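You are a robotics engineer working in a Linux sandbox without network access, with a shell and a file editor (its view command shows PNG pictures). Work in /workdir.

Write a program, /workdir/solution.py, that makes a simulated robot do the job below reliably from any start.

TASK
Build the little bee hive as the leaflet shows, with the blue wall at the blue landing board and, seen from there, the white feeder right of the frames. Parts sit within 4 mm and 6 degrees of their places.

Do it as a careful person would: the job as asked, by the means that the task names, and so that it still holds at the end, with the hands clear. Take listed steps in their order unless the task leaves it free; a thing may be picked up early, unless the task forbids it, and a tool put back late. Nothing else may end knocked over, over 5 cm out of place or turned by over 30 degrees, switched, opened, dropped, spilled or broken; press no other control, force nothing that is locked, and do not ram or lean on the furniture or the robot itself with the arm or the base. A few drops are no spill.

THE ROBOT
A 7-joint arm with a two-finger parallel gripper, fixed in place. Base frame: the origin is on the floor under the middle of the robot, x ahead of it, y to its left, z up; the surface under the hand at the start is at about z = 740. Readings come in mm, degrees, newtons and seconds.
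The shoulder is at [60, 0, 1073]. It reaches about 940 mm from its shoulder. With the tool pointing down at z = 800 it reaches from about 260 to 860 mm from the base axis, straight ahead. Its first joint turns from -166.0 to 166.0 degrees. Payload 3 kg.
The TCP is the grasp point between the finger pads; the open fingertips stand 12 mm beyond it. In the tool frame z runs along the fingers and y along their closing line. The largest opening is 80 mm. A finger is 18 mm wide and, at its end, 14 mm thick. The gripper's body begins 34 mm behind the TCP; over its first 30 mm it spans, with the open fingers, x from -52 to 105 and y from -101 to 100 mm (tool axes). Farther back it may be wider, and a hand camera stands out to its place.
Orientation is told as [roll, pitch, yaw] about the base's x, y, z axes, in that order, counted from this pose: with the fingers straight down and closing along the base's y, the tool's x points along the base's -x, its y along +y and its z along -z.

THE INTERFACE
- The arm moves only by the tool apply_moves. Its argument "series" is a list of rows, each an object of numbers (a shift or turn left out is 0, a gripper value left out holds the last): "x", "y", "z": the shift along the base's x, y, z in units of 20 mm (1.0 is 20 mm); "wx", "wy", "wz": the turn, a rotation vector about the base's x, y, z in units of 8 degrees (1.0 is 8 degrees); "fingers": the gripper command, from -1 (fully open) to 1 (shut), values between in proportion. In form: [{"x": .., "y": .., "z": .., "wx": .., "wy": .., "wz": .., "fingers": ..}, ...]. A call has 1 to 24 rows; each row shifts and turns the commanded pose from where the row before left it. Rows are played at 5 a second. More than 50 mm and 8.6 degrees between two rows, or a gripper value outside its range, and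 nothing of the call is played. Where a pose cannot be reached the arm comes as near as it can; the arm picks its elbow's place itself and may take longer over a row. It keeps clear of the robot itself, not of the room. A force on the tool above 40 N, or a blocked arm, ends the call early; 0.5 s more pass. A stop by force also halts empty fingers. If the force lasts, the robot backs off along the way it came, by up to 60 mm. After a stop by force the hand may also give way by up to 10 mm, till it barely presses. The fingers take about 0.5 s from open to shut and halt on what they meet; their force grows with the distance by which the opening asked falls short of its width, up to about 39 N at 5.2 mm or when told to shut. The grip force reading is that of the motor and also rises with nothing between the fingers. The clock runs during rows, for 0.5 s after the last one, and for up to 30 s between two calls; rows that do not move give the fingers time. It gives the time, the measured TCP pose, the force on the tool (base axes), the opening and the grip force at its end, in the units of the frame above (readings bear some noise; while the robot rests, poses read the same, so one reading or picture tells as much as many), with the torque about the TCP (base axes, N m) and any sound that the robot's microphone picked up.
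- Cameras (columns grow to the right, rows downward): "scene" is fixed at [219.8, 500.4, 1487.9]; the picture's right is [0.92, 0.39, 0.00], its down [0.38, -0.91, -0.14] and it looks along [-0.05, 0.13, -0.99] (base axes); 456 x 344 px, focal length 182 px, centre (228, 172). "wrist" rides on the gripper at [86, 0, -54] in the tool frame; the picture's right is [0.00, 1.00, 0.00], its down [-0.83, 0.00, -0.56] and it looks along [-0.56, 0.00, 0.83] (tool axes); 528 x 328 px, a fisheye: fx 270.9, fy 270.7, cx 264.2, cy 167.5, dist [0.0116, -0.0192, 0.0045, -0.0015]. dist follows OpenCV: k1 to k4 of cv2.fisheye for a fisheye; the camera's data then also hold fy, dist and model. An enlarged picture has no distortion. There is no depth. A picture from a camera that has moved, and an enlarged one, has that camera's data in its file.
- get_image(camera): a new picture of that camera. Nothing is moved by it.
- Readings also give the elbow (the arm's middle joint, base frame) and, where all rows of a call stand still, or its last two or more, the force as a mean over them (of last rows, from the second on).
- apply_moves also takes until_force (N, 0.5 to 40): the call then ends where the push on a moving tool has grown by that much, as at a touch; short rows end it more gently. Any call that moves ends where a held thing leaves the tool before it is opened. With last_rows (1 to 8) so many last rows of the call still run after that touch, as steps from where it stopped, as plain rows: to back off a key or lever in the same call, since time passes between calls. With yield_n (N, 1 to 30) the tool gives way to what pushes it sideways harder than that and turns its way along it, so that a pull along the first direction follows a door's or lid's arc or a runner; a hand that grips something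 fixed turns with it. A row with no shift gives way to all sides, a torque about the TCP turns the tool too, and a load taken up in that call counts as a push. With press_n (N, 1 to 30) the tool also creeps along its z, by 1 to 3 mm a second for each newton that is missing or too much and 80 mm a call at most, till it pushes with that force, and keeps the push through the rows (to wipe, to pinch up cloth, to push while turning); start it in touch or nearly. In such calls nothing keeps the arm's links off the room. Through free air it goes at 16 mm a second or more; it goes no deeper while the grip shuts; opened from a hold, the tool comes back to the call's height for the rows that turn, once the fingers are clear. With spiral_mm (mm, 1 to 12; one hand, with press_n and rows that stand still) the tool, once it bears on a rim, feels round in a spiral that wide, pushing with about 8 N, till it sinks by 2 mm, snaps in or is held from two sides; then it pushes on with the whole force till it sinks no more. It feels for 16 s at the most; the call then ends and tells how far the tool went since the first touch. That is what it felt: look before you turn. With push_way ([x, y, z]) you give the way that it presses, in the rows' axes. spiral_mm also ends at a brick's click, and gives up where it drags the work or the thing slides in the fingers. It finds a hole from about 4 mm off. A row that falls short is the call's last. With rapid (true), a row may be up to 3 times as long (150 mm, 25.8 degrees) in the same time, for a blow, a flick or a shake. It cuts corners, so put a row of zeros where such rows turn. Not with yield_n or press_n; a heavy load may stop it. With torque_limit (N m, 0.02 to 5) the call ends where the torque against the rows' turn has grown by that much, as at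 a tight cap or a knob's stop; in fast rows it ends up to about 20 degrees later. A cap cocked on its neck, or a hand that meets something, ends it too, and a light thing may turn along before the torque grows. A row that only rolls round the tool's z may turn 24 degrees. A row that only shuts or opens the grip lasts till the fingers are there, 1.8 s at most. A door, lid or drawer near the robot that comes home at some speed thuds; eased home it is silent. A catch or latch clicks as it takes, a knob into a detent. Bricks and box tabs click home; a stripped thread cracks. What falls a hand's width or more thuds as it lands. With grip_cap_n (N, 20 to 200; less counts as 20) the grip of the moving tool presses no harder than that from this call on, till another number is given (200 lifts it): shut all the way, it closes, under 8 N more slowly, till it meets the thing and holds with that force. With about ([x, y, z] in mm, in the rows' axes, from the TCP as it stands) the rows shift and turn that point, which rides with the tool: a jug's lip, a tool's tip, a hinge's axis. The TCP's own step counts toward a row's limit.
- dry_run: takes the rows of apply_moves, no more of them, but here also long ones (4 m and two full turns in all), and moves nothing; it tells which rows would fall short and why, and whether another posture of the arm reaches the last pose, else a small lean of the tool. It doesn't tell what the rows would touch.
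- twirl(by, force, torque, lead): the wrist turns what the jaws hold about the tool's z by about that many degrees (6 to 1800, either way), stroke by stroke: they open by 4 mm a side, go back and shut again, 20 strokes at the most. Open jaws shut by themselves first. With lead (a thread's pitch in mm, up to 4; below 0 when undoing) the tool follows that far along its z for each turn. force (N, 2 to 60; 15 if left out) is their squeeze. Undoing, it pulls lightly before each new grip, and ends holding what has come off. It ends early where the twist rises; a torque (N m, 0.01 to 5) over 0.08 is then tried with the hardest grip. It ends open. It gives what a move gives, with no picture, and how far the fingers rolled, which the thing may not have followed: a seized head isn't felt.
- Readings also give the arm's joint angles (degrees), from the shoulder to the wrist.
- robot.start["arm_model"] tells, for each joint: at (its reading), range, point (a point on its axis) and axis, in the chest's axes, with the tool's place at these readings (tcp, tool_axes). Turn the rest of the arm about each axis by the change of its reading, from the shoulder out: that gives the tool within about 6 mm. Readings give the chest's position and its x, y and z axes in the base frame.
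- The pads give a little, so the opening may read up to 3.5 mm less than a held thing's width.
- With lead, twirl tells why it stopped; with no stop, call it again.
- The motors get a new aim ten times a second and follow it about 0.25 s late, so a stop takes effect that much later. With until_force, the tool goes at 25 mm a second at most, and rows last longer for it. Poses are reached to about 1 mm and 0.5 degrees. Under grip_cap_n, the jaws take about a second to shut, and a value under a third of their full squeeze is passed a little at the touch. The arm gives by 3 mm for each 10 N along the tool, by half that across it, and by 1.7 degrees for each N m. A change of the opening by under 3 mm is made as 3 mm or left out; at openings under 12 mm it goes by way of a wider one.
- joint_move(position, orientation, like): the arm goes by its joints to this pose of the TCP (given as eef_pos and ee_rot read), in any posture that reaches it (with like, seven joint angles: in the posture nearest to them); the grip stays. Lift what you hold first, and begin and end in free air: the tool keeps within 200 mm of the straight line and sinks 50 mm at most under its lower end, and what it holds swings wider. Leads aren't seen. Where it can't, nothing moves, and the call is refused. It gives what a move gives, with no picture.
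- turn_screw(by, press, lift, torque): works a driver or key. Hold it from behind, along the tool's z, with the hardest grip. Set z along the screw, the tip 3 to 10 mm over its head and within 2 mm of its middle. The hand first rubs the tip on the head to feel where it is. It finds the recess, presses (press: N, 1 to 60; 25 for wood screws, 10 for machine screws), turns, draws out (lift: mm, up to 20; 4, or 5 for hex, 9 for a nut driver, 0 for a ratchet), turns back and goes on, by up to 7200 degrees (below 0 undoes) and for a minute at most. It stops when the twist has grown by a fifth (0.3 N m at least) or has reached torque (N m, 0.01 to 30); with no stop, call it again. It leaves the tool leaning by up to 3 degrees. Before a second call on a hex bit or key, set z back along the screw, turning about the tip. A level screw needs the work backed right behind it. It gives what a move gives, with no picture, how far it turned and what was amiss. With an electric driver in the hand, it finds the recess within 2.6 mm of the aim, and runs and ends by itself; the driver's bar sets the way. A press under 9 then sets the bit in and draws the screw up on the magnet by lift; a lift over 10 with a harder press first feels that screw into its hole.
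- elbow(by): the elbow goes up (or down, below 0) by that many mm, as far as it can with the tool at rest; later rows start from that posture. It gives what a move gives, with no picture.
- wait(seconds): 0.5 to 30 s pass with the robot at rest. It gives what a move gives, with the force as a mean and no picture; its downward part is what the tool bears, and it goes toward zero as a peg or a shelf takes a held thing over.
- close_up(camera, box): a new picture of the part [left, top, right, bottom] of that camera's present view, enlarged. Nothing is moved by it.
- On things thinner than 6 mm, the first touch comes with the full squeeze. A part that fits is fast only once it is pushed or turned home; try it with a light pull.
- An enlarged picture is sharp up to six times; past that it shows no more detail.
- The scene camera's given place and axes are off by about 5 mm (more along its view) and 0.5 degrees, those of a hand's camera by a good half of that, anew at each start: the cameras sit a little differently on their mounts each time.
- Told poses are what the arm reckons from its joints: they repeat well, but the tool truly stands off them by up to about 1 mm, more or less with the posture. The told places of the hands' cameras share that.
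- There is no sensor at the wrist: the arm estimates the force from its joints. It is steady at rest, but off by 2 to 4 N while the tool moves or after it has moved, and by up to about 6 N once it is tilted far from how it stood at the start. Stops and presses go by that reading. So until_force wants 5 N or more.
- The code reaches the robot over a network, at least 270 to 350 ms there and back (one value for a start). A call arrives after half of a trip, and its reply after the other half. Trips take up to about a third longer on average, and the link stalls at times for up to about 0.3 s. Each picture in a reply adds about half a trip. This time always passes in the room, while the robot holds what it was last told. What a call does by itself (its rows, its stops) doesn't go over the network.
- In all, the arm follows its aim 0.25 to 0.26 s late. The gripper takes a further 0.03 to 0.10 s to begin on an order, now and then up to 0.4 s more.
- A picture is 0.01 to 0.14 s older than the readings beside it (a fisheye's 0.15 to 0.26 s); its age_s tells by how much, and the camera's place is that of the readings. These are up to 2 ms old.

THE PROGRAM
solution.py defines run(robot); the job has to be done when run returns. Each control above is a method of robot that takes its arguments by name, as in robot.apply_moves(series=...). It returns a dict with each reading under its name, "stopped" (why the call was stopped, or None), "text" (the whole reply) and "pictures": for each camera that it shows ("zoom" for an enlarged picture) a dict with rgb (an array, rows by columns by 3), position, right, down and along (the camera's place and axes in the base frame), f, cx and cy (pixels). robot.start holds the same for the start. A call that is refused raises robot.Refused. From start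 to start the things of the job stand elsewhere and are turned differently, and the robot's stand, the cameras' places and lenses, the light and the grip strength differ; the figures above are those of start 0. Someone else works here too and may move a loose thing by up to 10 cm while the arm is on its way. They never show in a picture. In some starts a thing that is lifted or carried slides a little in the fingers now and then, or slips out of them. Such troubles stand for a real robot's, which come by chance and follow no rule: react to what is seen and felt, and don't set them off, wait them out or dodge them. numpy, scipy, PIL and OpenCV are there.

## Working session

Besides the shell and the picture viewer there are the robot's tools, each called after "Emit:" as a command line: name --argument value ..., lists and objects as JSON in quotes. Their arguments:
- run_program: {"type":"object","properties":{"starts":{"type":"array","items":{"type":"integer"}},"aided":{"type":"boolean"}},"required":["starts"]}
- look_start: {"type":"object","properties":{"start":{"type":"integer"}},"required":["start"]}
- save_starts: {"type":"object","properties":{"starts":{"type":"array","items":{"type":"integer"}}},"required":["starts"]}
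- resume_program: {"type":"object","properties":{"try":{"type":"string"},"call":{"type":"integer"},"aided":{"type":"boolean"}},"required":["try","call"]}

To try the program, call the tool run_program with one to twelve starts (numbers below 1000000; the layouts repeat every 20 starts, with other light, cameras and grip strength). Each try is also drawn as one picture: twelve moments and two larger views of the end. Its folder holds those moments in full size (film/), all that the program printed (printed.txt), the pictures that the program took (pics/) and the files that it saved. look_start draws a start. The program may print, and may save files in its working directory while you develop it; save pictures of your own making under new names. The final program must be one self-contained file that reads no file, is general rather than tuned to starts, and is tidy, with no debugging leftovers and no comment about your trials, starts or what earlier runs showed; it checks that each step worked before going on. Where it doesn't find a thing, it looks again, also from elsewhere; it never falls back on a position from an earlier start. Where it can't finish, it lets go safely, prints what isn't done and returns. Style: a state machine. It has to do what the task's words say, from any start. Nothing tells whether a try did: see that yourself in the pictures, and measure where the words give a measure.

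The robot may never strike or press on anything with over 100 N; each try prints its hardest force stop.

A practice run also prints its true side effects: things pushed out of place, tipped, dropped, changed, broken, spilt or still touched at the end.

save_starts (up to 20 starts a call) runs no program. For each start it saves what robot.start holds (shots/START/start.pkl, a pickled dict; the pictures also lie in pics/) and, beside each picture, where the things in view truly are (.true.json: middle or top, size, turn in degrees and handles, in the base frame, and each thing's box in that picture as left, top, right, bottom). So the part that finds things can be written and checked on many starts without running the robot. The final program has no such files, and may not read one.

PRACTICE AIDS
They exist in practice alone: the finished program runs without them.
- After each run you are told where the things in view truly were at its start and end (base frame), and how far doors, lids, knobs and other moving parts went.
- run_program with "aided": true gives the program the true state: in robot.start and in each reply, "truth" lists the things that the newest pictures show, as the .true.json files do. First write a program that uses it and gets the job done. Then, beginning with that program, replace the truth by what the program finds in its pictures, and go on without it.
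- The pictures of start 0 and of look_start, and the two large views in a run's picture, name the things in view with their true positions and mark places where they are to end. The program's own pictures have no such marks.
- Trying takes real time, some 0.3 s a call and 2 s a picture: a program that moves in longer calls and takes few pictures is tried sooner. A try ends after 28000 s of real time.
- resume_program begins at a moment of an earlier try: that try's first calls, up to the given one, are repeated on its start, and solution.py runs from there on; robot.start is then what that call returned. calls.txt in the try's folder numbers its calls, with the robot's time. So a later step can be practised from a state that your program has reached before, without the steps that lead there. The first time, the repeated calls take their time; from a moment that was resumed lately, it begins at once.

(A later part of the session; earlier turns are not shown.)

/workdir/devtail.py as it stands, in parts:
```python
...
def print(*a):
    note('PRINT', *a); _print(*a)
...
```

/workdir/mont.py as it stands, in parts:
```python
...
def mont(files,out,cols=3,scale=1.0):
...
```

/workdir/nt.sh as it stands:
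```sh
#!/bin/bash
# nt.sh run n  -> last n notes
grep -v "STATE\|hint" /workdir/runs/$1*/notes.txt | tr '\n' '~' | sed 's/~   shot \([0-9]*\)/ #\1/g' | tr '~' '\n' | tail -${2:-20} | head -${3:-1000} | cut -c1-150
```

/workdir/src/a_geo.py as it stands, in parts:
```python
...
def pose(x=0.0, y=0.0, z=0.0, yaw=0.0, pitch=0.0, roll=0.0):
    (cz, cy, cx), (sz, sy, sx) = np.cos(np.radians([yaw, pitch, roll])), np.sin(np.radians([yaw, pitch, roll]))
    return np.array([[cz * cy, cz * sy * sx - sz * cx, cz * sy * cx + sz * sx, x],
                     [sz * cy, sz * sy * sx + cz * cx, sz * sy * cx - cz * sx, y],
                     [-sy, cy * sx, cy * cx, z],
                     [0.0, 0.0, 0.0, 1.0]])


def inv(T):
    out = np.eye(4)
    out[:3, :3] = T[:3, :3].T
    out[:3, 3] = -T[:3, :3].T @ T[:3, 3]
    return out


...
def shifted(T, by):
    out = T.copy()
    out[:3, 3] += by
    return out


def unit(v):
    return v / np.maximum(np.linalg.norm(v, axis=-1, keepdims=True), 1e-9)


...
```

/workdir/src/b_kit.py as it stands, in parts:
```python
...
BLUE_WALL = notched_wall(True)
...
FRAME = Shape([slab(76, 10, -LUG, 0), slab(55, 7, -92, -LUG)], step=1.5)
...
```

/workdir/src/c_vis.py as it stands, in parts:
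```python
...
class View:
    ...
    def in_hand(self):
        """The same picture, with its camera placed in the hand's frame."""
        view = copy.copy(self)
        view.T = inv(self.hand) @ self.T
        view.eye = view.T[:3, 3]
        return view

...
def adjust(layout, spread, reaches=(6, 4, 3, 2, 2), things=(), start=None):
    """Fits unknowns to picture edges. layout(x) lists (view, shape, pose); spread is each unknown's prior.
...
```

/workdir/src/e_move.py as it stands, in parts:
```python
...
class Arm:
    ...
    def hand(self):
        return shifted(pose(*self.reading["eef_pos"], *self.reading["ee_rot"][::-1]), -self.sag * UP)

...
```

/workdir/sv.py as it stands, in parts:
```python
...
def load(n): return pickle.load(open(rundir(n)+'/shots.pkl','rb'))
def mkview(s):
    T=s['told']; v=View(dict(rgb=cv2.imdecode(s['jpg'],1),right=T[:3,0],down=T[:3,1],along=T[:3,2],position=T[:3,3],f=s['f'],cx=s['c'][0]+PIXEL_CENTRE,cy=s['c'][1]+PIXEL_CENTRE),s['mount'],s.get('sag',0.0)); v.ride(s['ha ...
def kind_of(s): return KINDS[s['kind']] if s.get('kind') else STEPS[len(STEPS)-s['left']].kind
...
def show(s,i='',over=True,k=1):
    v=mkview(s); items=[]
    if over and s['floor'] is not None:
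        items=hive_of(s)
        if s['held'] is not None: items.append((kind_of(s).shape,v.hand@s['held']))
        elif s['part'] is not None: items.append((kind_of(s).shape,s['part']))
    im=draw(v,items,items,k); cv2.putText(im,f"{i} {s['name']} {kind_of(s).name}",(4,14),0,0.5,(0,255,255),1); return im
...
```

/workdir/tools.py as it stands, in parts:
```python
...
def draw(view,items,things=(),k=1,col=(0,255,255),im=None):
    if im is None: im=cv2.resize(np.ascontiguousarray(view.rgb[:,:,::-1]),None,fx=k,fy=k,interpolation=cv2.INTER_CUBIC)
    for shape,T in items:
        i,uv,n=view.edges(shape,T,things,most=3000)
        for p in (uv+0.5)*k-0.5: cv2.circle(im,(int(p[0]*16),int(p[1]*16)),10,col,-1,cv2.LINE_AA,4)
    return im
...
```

```bash
cd /workdir && ./nt.sh 020_start57 2000 | awk '/plan frame/{p=1} p' | head -42 | cut -c1-130; echo ------; ./nt.sh 020_start55 2000 | grep -B9 -A14 "frame: it does not go home" | cut -c1-130;  echo ------; ./nt.sh 020_start56 2000 | grep -B9 -A3 "frame: it does not go home" | cut -c1-130
```

```text
860 plan frame build 1. 2.26 [0.,0.,3.] 0. 9. #106
881 there 0.89 [0.36,0.1,0.] 0.01 #107
883 there 0.76 [0.34,-0.16,-0.] 0.09
890 gap False 18.9 [0.38,0.41] [0.8,0.7,-0.2] #108
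899 held 0.95 [-1.75,-0.46,-1.12] 0.21 False
899 hive 0. 0.63 [0.09,0.7] -0.19 #109
902 held 0.96 [-1.79,-0.48,-1.15] 0.24 False
902 hive 0. 0.6 [0.13,0.04] 0.09
909 entry [0.,0.] True 80.84 [4.1,0.,0.] [0.07,0.23,0.12]
911 slide stopped in row 4: the force on the tool changed by as much as was asked; the commanded pose now lies on the row's line, 
913 seat True 78.94 [3.3,0.9,1.2] [0.01,0.19,0.14]
915 PRINT frame: it does not go home #110
921 held 0.94 [-9.51,-0.5,-0.27] 5.27 True #111
923 held 0.95 [-0.45,-0.51,0.25] 0.28 False
930 entry [1.7,0.] False 83. [1.7,0.4,-0.7] [0.19,0.15,0.22]
935 slide None 3. [3.9,0.4,-0.8] [0.13,0.32,0.15]
938 seat True -0.6 [3.8,-1.,1.2] [0.17,0.45,0.3]
945 plan frame build 1. 2.26 [0.,0.,3.] 0. 9. #112
958 there 0.91 [2.3,-0.13,-0.] 0.45 #113
961 there 0.77 [0.61,0.19,-0.] 0.04
971 gap False 18.9 [0.41,0.4] [4.5,0.3,0.2] #114
980 held 0.97 [-2.97,-0.46,-0.97] 0.75 False
980 hive 0. 0.63 [-0.04,-0.02] -0.02 #115
982 held 0.97 [-2.82,-0.47,-0.86] 0.68 False
982 hive 0. 0.62 [-0.,-0.11] 0.02
990 entry [1.7,0.] True 83.24 [3.7,-1.,-0.1] [0.18,0.3,0.2] #116
992 held 0.96 [-6.22,-0.51,-0.39] 2.91 False
992 hive 0. 0.6 [0.23,0.06] 0.01 #117
993 held 0.95 [-0.04,-0.46,-0.04] 0.02 False
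993 hive 0. 0.63 [-0.51,0.2] -0.06
1001 entry [-1.7,0.] True 85.06 [2.6,-0.5,-1.4] [0.18,0.16,0.15] #118
1003 held 0.98 [-2.54,-0.45,0.32] 1.63 False
1003 hive 0. 0.68 [0.66,-0.1] 0.04 #119
1004 held 0.97 [-2.77,-0.47,0.32] 1.76 False
1004 hive 0. 0.63 [-0.21,0.02] -0.01
1012 entry [0.,1.7] True 85.26 [3.7,0.,0.4] [0.12,0.38,0.19] #120
1014 held 0.97 [-4.4,-0.47,0.45] 2.83 False
1014 hive 0. 0.64 [-0.16,0.03] -0.01 #121
1016 held 0.97 [-0.22,-0.47,0.01] 0.15 False
1016 hive 0. 0.65 [-0.18,-0.17] -0.03
1023 entry [0.,-1.7] True 85.44 [3.5,1.5,-1.6] [-0.01,0.31,0.12]
1025 PRINT frame: it does not go in #122
------
831 there 0.82 [-0.25,0.09,0.] 0.03
840 gap False 19. [0.32,0.24] [-0.4,0.5,0.2] #99
849 held 0.69 [1.82,0.33,0.53] 1.12 False
849 hive 0. 0.81 [0.02,-0.2] 0.02 #100
851 held 0.82 [8.38,0.01,-1.23] 5.49 True
851 hive 0. 0.81 [0.08,0.12] -0.03
859 entry [0.,0.] False 82.98 [-0.5,0.1,1.3] [-0.2,-0.16,0.18]
861 slide stopped in row 7: the force on the tool changed by as much as was asked; the commanded pose now lies on the row's line, 
863 seat True 66.88 [0.,-1.2,1.7] [0.,-0.1,0.02]
865 PRINT frame: it does not go home #101
871 held 0.59 [-10.39,-0.61,-18.27] 3.43 True #102
873 held 0.49 [-0.28,-0.59,0.24] 0.21 False
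880 entry [1.7,0.] False 82.75 [-0.6,0.9,0.3] [-0.2,-0.08,0.06]
884 slide stopped in row 12: the force on the tool changed by as much as was asked; the commanded pose now lies on the row's line,
886 seat True 47.85 [1.9,0.3,0.8] [0.06,0.26,0.07]
893 plan frame build 1.12 0.01 [0.,0.,3.] 0. 0. #103
897 there 0.33 [3.51,-0.41,0.] -0.59
897 PRINT frame: it has moved #104 #105 #106 #107
914 seek 0.68 [580.51,-16.36,878.44] 0.06 37.47
914 hive 0. 0.4 [-2.16,1.16] 0.56
914 plan frame build 0. 0.01 [0.,0.,-6.] 0. 0. #108
933 there 0.8 [0.1,-0.22,0.09] 0.01 #109
935 there 0.84 [0.01,-0.07,0.01] 0.01
944 gap False 19.5 [0.42,0.18] [0.5,-0.3,0.8] #110
------
692 there 0.91 [0.67,0.11,-0.] 0.05
701 gap False 20.1 [0.93,0.36] [0.5,1.,0.1] #86
709 held 0.78 [3.97,1.04,8.] 7.49 True
709 hive 0. 0.84 [0.31,-0.16] -0.08 #87
711 held 0.62 [-0.57,1.62,1.89] 1.56 False
711 hive 0. 0.84 [-0.24,0.32] -0.
720 entry [0.,0.] False 85.72 [-0.6,3.1,3.9] [0.07,0.02,0.15]
722 slide stopped in row 6: the force on the tool changed by as much as was asked; the commanded pose now lies on the row's line, 
724 seat True 71.22 [-0.5,0.3,1.4] [0.22,0.,0.25]
726 PRINT frame: it does not go home #88
732 held 0.35 [-1.86,1.,3.] 2.1 True #89
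735 held 0.37 [3.2,0.73,5.17] 0.41 True
743 entry [1.7,0.] False 83.33 [-0.3,-0.2,-0.9] [0.3,0.08,0.12]
```

```bash
cd /workdir && export OMP_NUM_THREADS=1 && cat > t41.py <<'EOF'
from sv import *
A=load('020_start57'); B=load('020_start55'); C=load('020_start56')
mont([show(A[108],108),show(A[109],109),show(A[109],109,False),show(B[99],99),show(B[100],100),show(C[87],87)],'pics/m.png',3,0.8)
EOF
python t41.py; ./nt.sh 020_start57 2000 | awk '/plan end wall/{p=1} /plan frame/{p=0} p' | grep -v "there\|gap" | cut -c1-120 | head -70
```

```text
418 plan end wall build 0.01 0.01 [0.,0.,94.] 0. 0. #57
447 held 0.88 [-0.22,0.51,-0.61] 0.27 False
447 hive 0. 0.86 [-0.38,0.05] -0.13 #60
448 held 0.88 [-0.13,0.56,-0.56] 0.32 False
448 hive 0. 0.85 [-0.08,-0.03] -0.05
456 entry [0.,0.] False 96.64 [1.6,-0.4,-0.3] [0.14,0.03,0.16] #61
456 held 0.66 [0.67,0.71,-0.56] 0.97 True
459 PRINT end wall: it does not go in #62
466 held 0.91 [-0.28,0.61,-1.01] 0.18 False #63
468 held 0.92 [-0.25,0.62,-1.01] 0.19 False
475 entry [1.7,0.] False 95.94 [2.7,-0.7,-0.5] [0.18,0.28,0.2]
481 slide None 4.64 [1.8,0.4,-1.2] [-0.03,0.13,0.11]
483 seat True 0.24 [3.1,1.5,-0.1] [-0.02,0.14,0.16]
491 plan end wall build 0.01 0.02 [0.,0.,94.] 0. 0. #64
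512 held 0.92 [-0.52,0.57,-0.4] 0.14 False
512 hive 0. 0.87 [0.34,0.03] 0.04 #67
514 held 0.88 [-0.5,0.6,-0.41] 0.15 False
514 hive 0. 0.87 [-0.02,-0.06] -0.05
522 entry [1.7,0.] False 95.24 [4.4,0.1,-0.6] [0.05,0.41,0.21] #68
522 held 0.9 [-0.11,0.7,-0.33] 0.33 False
528 slide None 3.54 [2.3,0.4,-0.6] [0.05,0.12,0.19]
531 seat True -0.16 [1.7,0.4,-0.1] [0.09,0.03,0.13] #69
538 hive 0. 0.9 [-0.28,0.01] 0.07
538 verify True 0.6 [0.11,0.21,0.91] 0.23
538 plan end wall build 0.03 0. [0.,0.,94.] 0. 0. #70
566 held 0.91 [-0.62,0.44,0.15] 0.22 False
566 hive 0. 0.78 [0.58,-0.63] 0.01 #73
568 held 0.9 [-0.62,0.48,0.12] 0.22 False
568 hive 0. 0.77 [-0.33,0.25] 0.
576 entry [0.,0.] False 96.34 [2.3,0.5,-1.1] [-0.01,0.21,0.12] #74
576 held 0.87 [-0.04,0.39,0.65] 0.54 False
582 slide None 4.94 [3.3,1.3,-0.4] [0.01,0.26,0.24]
585 seat True -0.16 [2.9,0.4,1.2] [0.16,0.21,0.16] #75
592 hive 0. 0.84 [-0.14,0.09] -0.03
592 verify True 0.68 [-1.12,0.45,1.52] -0.2
592 plan blue wall build 0.65 0.1 [0.,0.,86.] 15. 0. #76
621 held 0.93 [-0.59,0.38,0.14] 0.32 False
621 hive 0. 0.8 [-0.88,0.06] -0.02 #79
623 held 0.93 [-0.59,0.4,0.15] 0.31 False
623 hive 0. 0.77 [0.43,0.36] 0.03
629 entry [0.,0.] False 96.14 [2.9,0.4,-0.5] [0.1,0.24,0.1] #80
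629 held 0.89 [-0.52,0.4,0.14] 0.27 False
636 slide stopped in row 24: the force on the tool changed by as much as was asked; the commanded pose now lies on the r
640 seat True -0.26 [1.8,-1.1,0.1] [0.24,0.1,0.08] #81
647 hive 0. 0.81 [-0.06,-0.18] 0.02
647 verify True 0.8 [0.03,-0.15,0.47] 0.13
647 plan entrance block slide 0.01 0.02 [0.,-6.,26.] 0. 0. #82
673 plan entrance block build 3.25 2.16 [0.,-16.5,18.] 30. 0. #84
700 held 0.92 [0.43,-0.44,-1.29] 0.79 False
700 hive 0. 0.84 [0.18,-0.33] 0.08
719 pushed 0.84 -2.31 None [3.2,-0.3,0.6] #87
726 hive 0. 0.79 [-1.04,3.98] -0.62
726 verify True 0.48 [1.35,-1.07,0.3] -2.59 #88 #89 #90 #91
744 seek 0.88 [519.52,227.9,763.91] -41.81 1.39
744 hive 0. 0.84 [0.12,0.75] 0.
744 plan entrance block build 2.59 2.04 [0.,-16.5,18.] 30. 0. #92
757 PRINT entrance block: it has moved #93 #94 #95 #96
775 seek 0.8 [519.18,227.68,764.01] -41.91 0.84
775 hive 0. 0.84 [0.04,-0.04] 0.02
775 plan entrance block build 2.53 2.04 [0.,-16.5,18.] 30. 0. #97
788 PRINT entrance block: it has moved #98 #99 #100 #101
806 seek 0.8 [519.08,227.82,764.55] -41.64 1.35
806 hive 0. 0.83 [-0.07,-0.04] 0.
806 plan entrance block build 2.56 2.04 [0.,-16.5,18.] 30. 0. #102
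838 held 0.89 [0.44,-1.95,-2.74] 0.51 False
838 hive 0. 0.57 [0.1,-1.16] -0.02
854 pushed 1.94 -1.84 None [1.8,1.8,-0.5] #105
860 hive 0. 0.61 [-0.34,0.25] 0.02
860 verify True 0.9 [-1.21,0.85,0.55] -1.07
```

View /workdir/pics/m.png

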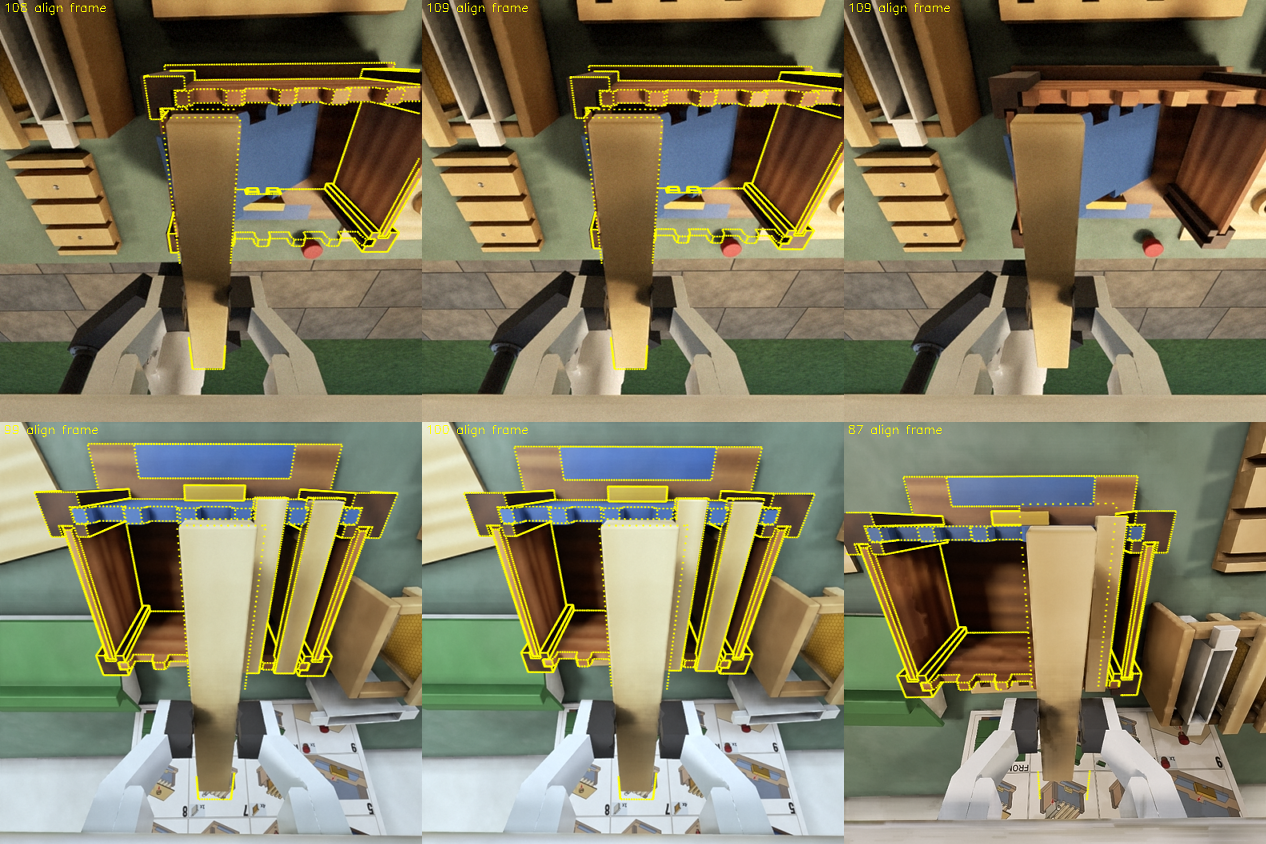

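```bash
cd /workdir && export OMP_NUM_THREADS=1 && cat > t41.py <<'EOF'
from sv import *
B=load('020_start55'); C=load('020_start56'); ims=[]
for S,i in ((B,94),(B,99),(C,81),(C,86)):
    s=S[i]; v=mkview(s); print(i,s['name'],inv(s['held'])[:3,3],s['gap'])
    ims.append(draw(v,[(FRAME,v.hand@s['held'])],[(FRAME,v.hand@s['held'])],2)[150:1000,370:690])
mont(ims,'pics/m.png',4,1.0)
EOF
python t41.py
```

```text
94 align [ 0.  0. -6.] 19.0
99 align [0. 0. 3.] 18.8
81 align [0. 0. 3.] 19.4
86 align [ 0.  0. -6.] 19.0
```

View /workdir/pics/m.png

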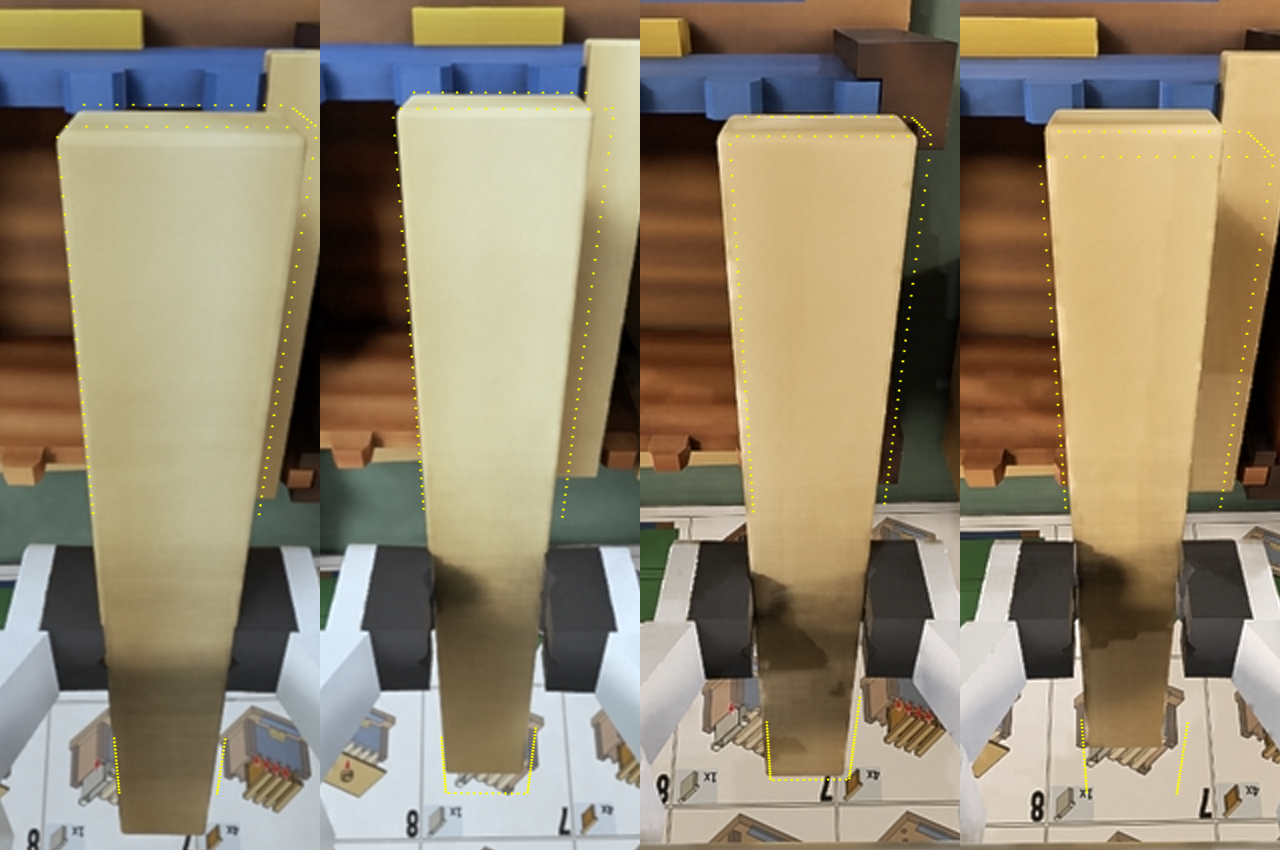

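```bash
cd /workdir && f(){ grep -v "there\|gap\|hive 0" | sed 's/stopped in row \([0-9]*\): the force on the tool changed.*line,/STOP/' | cut -c1-135; }; ./nt.sh 020_start54 2000 | awk '/plan roof/{p=1} p' | f | head -34; echo ------52; ./nt.sh 020_start52 2000 | awk '/plan blue/{p=1} p' | f | head -9; echo ------55;  ./nt.sh 020_start55 2000 | awk '/plan entrance/{p=1} /plan frame/{p=0} p' | f | head -20; echo -----59; ./nt.sh 020_start59 2000 | awk '/plan entrance/{p=1} p' | f | head -24; echo ----49;  ./nt.sh 020_start49 2000 | awk '/plan entrance/{p=1} p' | f | head -6; echo ---58; ./nt.sh 020_start58 12 4 | f
```

```text
1310 plan roof slide 0.15 0.05 [-85.,3.,89.5] 20. 0. #172
1340 plan roof build 1.4 0.02 [0.,0.,85.5] 15. 0. #174
1347 PRINT roof: it has moved
1350 plan roof build 1.22 0.02 [0.,0.,85.5] 15. 0. #175
1376 held 0.84 [1.11,-0.55,-0.23] 0.18 False #178
1378 held 0.84 [2.36,-0.56,-0.23] 0.17 False
1386 entry [0.,0.] False 16.53 [2.,0.5,-0.7] [-0.3,0.45,0.07]
1388 slide STOP as far along as the
1390 seat True 14.13 [0.1,1.,0.8] [-0.3,0.24,-0.14]
1392 PRINT roof: it does not go home
1393 leg [76.04,6.66,-20.73,110.5,21.27,69.65,-90.] #179
1400 held 0.88 [2.16,-0.53,-0.26] 0.14 False #180
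1402 held 0.86 [1.83,-0.49,-0.2] 0.15 False
1407 entry [1.7,0.] False 16.43 [-0.4,0.9,-3.4] [-0.15,0.08,0.06]
1409 slide None 3.53 [0.2,1.,-3.1] [-0.09,0.12,0.22]
1412 seat True -0.07 [-0.2,0.3,-1.7] [-0.28,0.18,-0.07]
1418 plan roof build 1. 0.02 [0.,0.,85.5] 15. 0. #181
1447 held 0.85 [1.19,-0.05,-0.61] 0.37 False #184
1448 held 0.84 [2.58,-0.07,-0.6] 0.38 False
1456 entry [1.7,0.] False 17.23 [-0.1,0.2,0.1] [-0.18,0.3,0.1]
1458 slide STOP as far along as the
1459 seat True 17.03 [-0.2,0.8,-3.] [-0.12,0.14,-0.01]
1461 PRINT roof: it does not go home #185
1468 held 0.87 [2.6,-0.44,-0.6] 0.26 False #186
1470 held 0.87 [2.36,-0.4,-0.54] 0.26 False
1478 entry [0.,0.] False 15.53 [0.5,-0.2,-3.] [-0.11,0.17,0.23]
1480 slide None 4.33 [2.1,1.1,-4.2] [-0.11,0.18,0.01]
1482 seat True 0.03 [0.7,1.2,-2.3] [-0.09,0.23,0.21]
1489 plan roof build 1.37 0.02 [0.,0.,85.5] 15. 0. #187
1510 leg [77.96,6.65,-22.86,110.01,21.66,70.46,-90.2] #189
1516 held 0.85 [1.02,-0.43,-0.31] 0.18 False #190
1518 held 0.84 [2.01,-0.43,-0.31] 0.18 False
1526 entry [-1.7,0.] False 16.23 [-1.,0.6,-4.3] [-0.12,0.03,-0.04]
1527 slide None 3.33 [1.,0.2,-2.1] [0.01,0.32,0.05]
------52
530 plan blue wall build 0.01 0. [0.,0.,86.] 0. 0. #68
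560 held 0.47 [-4.4,-0.39,2.38] 1.74 True
562 held 0.55 [-3.93,-0.77,1.86] 1.49 True
570 entry [0.,0.] False 97.87 [1.8,1.8,3.8] [-0.2,0.18,-0.01] #72
570 held 0.87 [4.61,-0.95,-3.73] 2.95 True
574 PRINT blue wall: it does not go in #73
582 held 0.93 [2.58,-0.89,1.22] 1.47 False #74
584 held 0.87 [3.92,-0.86,2.01] 2.24 False
592 entry [1.7,0.] False 95.79 [-0.6,1.8,0.6] [-0.28,-0.11,0.07]
------55
554 plan entrance block slide 2.91 2.67 [0.,-4.,17.] 0. 0.
554 leg [13.32,10.38,-70.26,126.79,19.56,64.19,-86.9]
558 leg [29.95,29.94,-89.83,130.57,35.38,73.13,-31.6] #75
582 PRINT entrance block: the arm fell short
587 PRINT entrance block: the arm was stopped: the force on the tool passed its limit at 40 N (the readings are from after the stop); t
591 leg [32.71,31.39,-101.49,137.4,46.09,98.1,89.43]
593 leg [0.02,5.31,-67.58,134.15,31.04,91.84,59.95] #77 #78
609 seek 0.84 [253.76,-238.26,740.08] 46.35 0.57
609 plan entrance block slide 3.17 3.13 [0.,-4.,17.] 0. 0. #81
642 plan entrance block build 1.33 1.42 [0.,-16.5,18.] 30. 0. #83
669 held 0.94 [-0.53,0.2,-1.85] 1.75 False
686 pushed 1.48 7.86 STOP as far a
702 pushed 1.48 -2.83 None [-1.3,3.3,-1.3] #86
709 verify True 0.89 [0.67,-0.06,0.2] 0.1
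-----59
649 plan entrance block slide 0.15 0.12 [0.,-6.,26.] 0. 0. #81
677 plan entrance block build 2.35 0.04 [0.,-16.5,18.] 30. 0. #83
685 PRINT entrance block: it has moved #85 #86 #87 #88
704 seek 0.83 [205.91,307.47,739.52] -142.3 0.97
704 plan entrance block set down 4.01 1.34 [0.,-6.,26.] 15. 0. #89
733 PRINT entrance block: the arm was stopped: stopped in row 4: the held thing left the tool; the commanded pose is now the measured o
733 dropped from [206.59,307.35,759.89] rest [206.64,307.63,739.52] #91 #92 #93 #94
751 seek 0.87 [208.52,306.16,739.77] -134.65 0.59
751 plan entrance block slide 2.8 3.1 [0.,-6.,26.] 15. 0. #95
781 PRINT entrance block: the arm fell short #97 #98 #99 #100
800 seek 0.85 [207.4,306.24,739.55] -104.37 0.53
800 plan entrance block build 1.75 0.04 [0.,-16.5,18.] 30. 0. #101
832 held 0.86 [0.52,-1.16,-3.06] 3.5 False
846 pushed 4. 7.79 STOP as far alo
863 pushed 4.2 -2.66 None [0.3,-1.8,-0.4] #104
870 verify True 0.34 [0.55,4.,-0.27] 2.29 #105 #106 #107 #108
886 seek 0.14 [388.07,472.62,765.45] 91.73 11.33 #109 #110 #111 #112
911 seek 0.09 [364.83,672.42,734.33] -7.17 4.37 #113 #114 #115 #116
937 seek 0.13 [388.85,476.5,759.5] 93.38 0.82 #117 #118 #119 #120
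962 seek 0.38 [386.08,474.63,760.81] 91.81 4.38 #121 #122 #123 #124
988 seek 0.14 [388.16,471.17,764.94] 92.07 1.78 #125 #126 #127 #128
1006 seek 0.21 [388.9,470.39,763.83] 95.23 0.54 #129 #130 #131 #132
1031 seek 0.45 [387.04,472.37,762.98] 92.22 3.8 #133
1051 leg [31.86,1.17,95.06,116.64,-14.57,87.07,49.78]
----49
576 plan entrance block slide 1.69 0.99 [0.,-6.,26.] 15. 0. #73
600 plan entrance block build 3.7 0.03 [0.,-16.5,18.] 30. 0. #75
622 PRINT entrance block: the arm was stopped: stopped in row 4: the held thing left the tool; the commanded pose is now the measured o
622 dropped from [276.39,-280.46,848.59] rest [274.85,-280.05,740.] #77 #78 #79 #80
642 seek 0.92 [271.12,-203.68,763.46] -152.4 179.64
662 PRINT Not done: entrance block, frame, frame, frame, frame, feeder, crown board, plug, roof
---58
890 PRINT frame: the arm was stopped: stopped in row 4: the held thing left the tool; the commanded pose is now the measured one
890 dropped from [107.47,653.12,861.17] rest [107.02,652.75,841.4] #104 #105 #106 #107
```

```bash
cd /workdir && export OMP_NUM_THREADS=1 && ./nt.sh 020_start58 2000 | grep -A3 "dropped from" | cut -c1-120; cat > t41.py <<'EOF'
from sv import *
A=load('020_start54'); B=load('020_start52'); C=load('020_start59'); D=load('020_start58'); E=load('020_start49')
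mont([show(A[179-1],178),show(B[71],71),show(C[104],104),show(C[106],106,False),show(D[105],105,False),show(E[78],78,False)],'pics/m.png',3,0.8)
EOF
python t41.py; grep -n "fall short\|fell short" runs/020_start55/calls.txt | head -5; awk '$2>570 && $2<590' runs/020_start55/calls.txt | head -3 | cut -c1-300; head -3 runs/020_start55/calls.txt | cut -c1-200
```

```text
890 dropped from [107.47,653.12,861.17] rest [107.02,652.75,841.4] #104 #105 #106 #107
910 seek 0.84 [122.58,652.54,840.83] 92.14 0.09
910 hive 0. 0.81 [0.11,0.84] 0.2
910 PRINT frame: there is no way to move it
325 572.0 s apply_moves
326 573.1 s apply_moves
327 574.3 s apply_moves
1 1.0 s apply_moves
2 1.3 s get_image
3 6.3 s joint_move
```

View /workdir/pics/m.png

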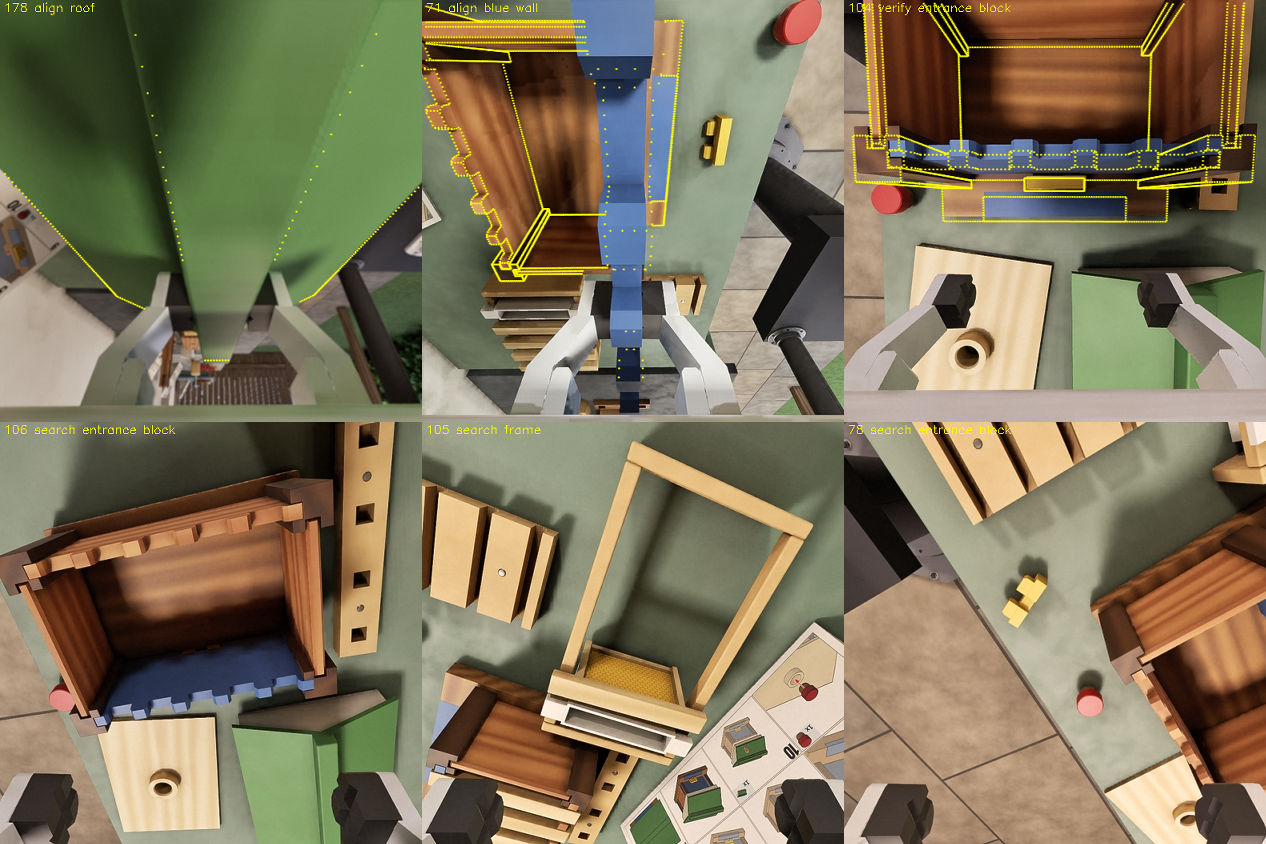

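```bash
cd /workdir && export OMP_NUM_THREADS=1 && cat > t43.py <<'EOF'
from sv import *
for run,i in (('020_start55',94),('020_start55',99),('020_start56',86),('020_start52',70),('020_start56',81),('020_start57',108)):
    S=load(run); s=S[i]; shape=kind_of(s).shape; v=mkview(s); down=unit(-v.hand[2,:3]*[1,0,1]); v=v.in_hand(); line=f'{run[-2:]} {i} {kind_of(s).name[:5]}'
    for d in range(0,25,3):
        T=shifted(s['held'],d*down)
        x,share,_=adjust(lambda x:[(v,shape,pose(*x)@T)],[1,0.7,2,0.3,0.5,0.3],(6,4,3,2,2)); U=pose(*x)@T
        D=inv(s['held'])@U; line+=f' |{share:.2f} {D[2,3]:5.1f}{x[4]:5.1f}'
    print(line)
EOF
python t43.py; awk '$2>575 && $2<592' runs/020_start55/calls.txt | tr '\n' ';'; ls runs/020_start55/film | tr '\n' ' '; grep -n -A12 "^554 plan" runs/020_start55/notes.txt | cut -c1-100 | tail -8; ./nt.sh 020_start59 2000 | grep -B4 -A3 "end wall: the arm" | cut -c1-140; ./nt.sh 020_start56 2000 | grep -B4 -A3 "frame: the arm" | cut -c1-140
```

```text
55 94 frame |0.75  -1.6  0.4 |0.68  -1.6  0.5 |0.68  -1.7  0.5 |0.68  -1.7  0.5 |0.33  -9.3  0.2 |0.32 -11.6  0.2 |0.23 -13.7  0.3 |0.07 -21.8  0.1 |0.07 -24.3  0.1
55 99 frame |0.52   0.5 -0.1 |0.93  -5.4 -0.6 |0.79  -5.2 -0.8 |0.63  -6.1  0.1 |0.63  -6.1  0.2 |0.80  -5.3 -0.8 |0.63  -6.3  0.2 |0.35 -18.1 -0.1 |0.30 -21.1  0.1
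56 86 frame |0.50   1.8  0.2 |0.42  -4.9  0.1 |0.43  -5.7 -0.0 |0.53  -8.2 -0.5 |0.65 -12.8 -0.1 |0.98 -16.5  0.1 |0.98 -16.6  0.1 |0.98 -16.6  0.0 |0.65 -17.0  0.4
52 70 blue  |0.20  -0.5 -0.0 |0.32  -0.9  0.1 |0.24  -6.0 -0.0 |0.27  -9.3 -0.3 |0.28 -11.7 -0.0 |0.31 -14.6 -0.0 |0.32 -18.9 -0.1 |0.32 -19.0 -0.2 |0.28 -22.9  0.1
56 81 frame |0.98  -0.6  0.2 |0.98  -0.6  0.2 |0.66  -6.0  0.2 |0.47  -9.3  0.1 |0.47 -10.9  0.1 |0.41 -13.1  0.1 |0.38 -15.0  0.1 |0.37 -17.1  0.1 |0.10 -24.6  0.1
57 108 frame |0.76   0.9  0.6 |0.81  -0.9 -0.5 |0.81  -0.9 -0.5 |0.81  -1.0 -0.4 |0.62  -1.1 -0.3 |0.27  -7.5  0.3 |0.28 -15.0  0.1 |0.28 -17.3  0.1 |0.09 -24.3 -0.0
328 575.5 s apply_moves;329 577.2 s apply_moves;330 580.3 s apply_moves;331 581.5 s apply_moves;332 582.5 s apply_moves;333 583.5 s apply_moves;334 584.7 s apply_moves;335 585.6 s apply_moves;336 587.3 s joint_move;337 589.7 s apply_moves;338 590.7 s apply_moves;00_0s.png 01_32s.png 02_92s.png 03_143s.png 04_202s.png 05_290s.png 06_454s.png 07_629s.png 08_820s.png 09_962s.png 10_1129s.png 11_1298s.png 327-566 there 0.79 [0.23,0.14,-0.] 0.05
328-   shot 76
329-568 there 0.84 [-0.26,-0.21,-0.] -0.06
330-568 STATE grasp
331-577 gap False 56. [0.43,0.4] [-0.3,0.,-0.6]
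332-577 STATE slide
333-582 PRINT entrance block: the arm fell short
334-582 STATE recover
403 plan end wall build 0.02 0.04 [0.,0.,94.] 0. 0. #53
411 there 0.85 [0.34,0.64,0.] -0.07 #54
413 there 0.86 [0.06,0.6,0.] 0.04
423 gap False 9. [0.82,0.34] [-0.8,1.6,0.2]
426 PRINT end wall: the arm was stopped: stopped in row 1: the held thing left the tool; the commanded pose is now the measured one
426 dropped from [19.2,380.29,771.2] rest [19.35,380.61,746.] #55 #56 #57 #58
444 seek 0.68 [18.44,380.03,746.52] 179.96 5.89
444 hive 0. 0.95 [-0.04,0.94] 0.06
858 plan frame build 0. 0. [0.,0.,-6.] 0. 0. #104
866 there 0.86 [-0.22,0.21,0.] 0.07 #105
868 there 0.8 [-0.38,-0.34,0.] 0.04
877 gap False 20.1 [0.83,0.36] [-1.3,0.2,-1.]
881 PRINT frame: the arm was stopped: stopped in row 3: the held thing left the tool; the commanded pose is now the measured one
881 dropped from [60.48,652.7,926.08] rest [60.94,652.2,841.4] #106 #107 #108 #109
896 seek 0.86 [62.99,653.3,841.25] 90.86 0.96
896 hive 0. 0.8 [0.51,0.84] 0.06
```

```bash
cd /workdir && export OMP_NUM_THREADS=1 && cat > t41.py <<'EOF'
from sv import *
B=load('020_start52'); ims=[]; held=B[70]['held']
for S,i in ((B,70),(B,72),(B,73),(B,77)):
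    s=S[i]; v=mkview(s); print(i,s['name'],s['held'] is not None and inv(s['held'])[:3,3],s['gap'])
    ims.append(draw(v,[(BLUE_WALL,v.hand@held)],[(BLUE_WALL,v.hand@held)],2)[0:900,370:690])
mont(ims,'pics/m.png',4,1.0)
EOF
python t41.py; grep "cal " runs/020_start52/notes.txt
```

```text
70 align [ 0.  0. 86.] 9.0
72 enter [ 1.75 -0.04 84.22] 9.0
73 align [ 1.66  0.11 87.98] 9.0
77 approach False 79.9
27 cal 0.73 [1.05,-0.96,3.57] 0.41 [0.9,0.87,0.89] [327.59,605.21] -0.32
```

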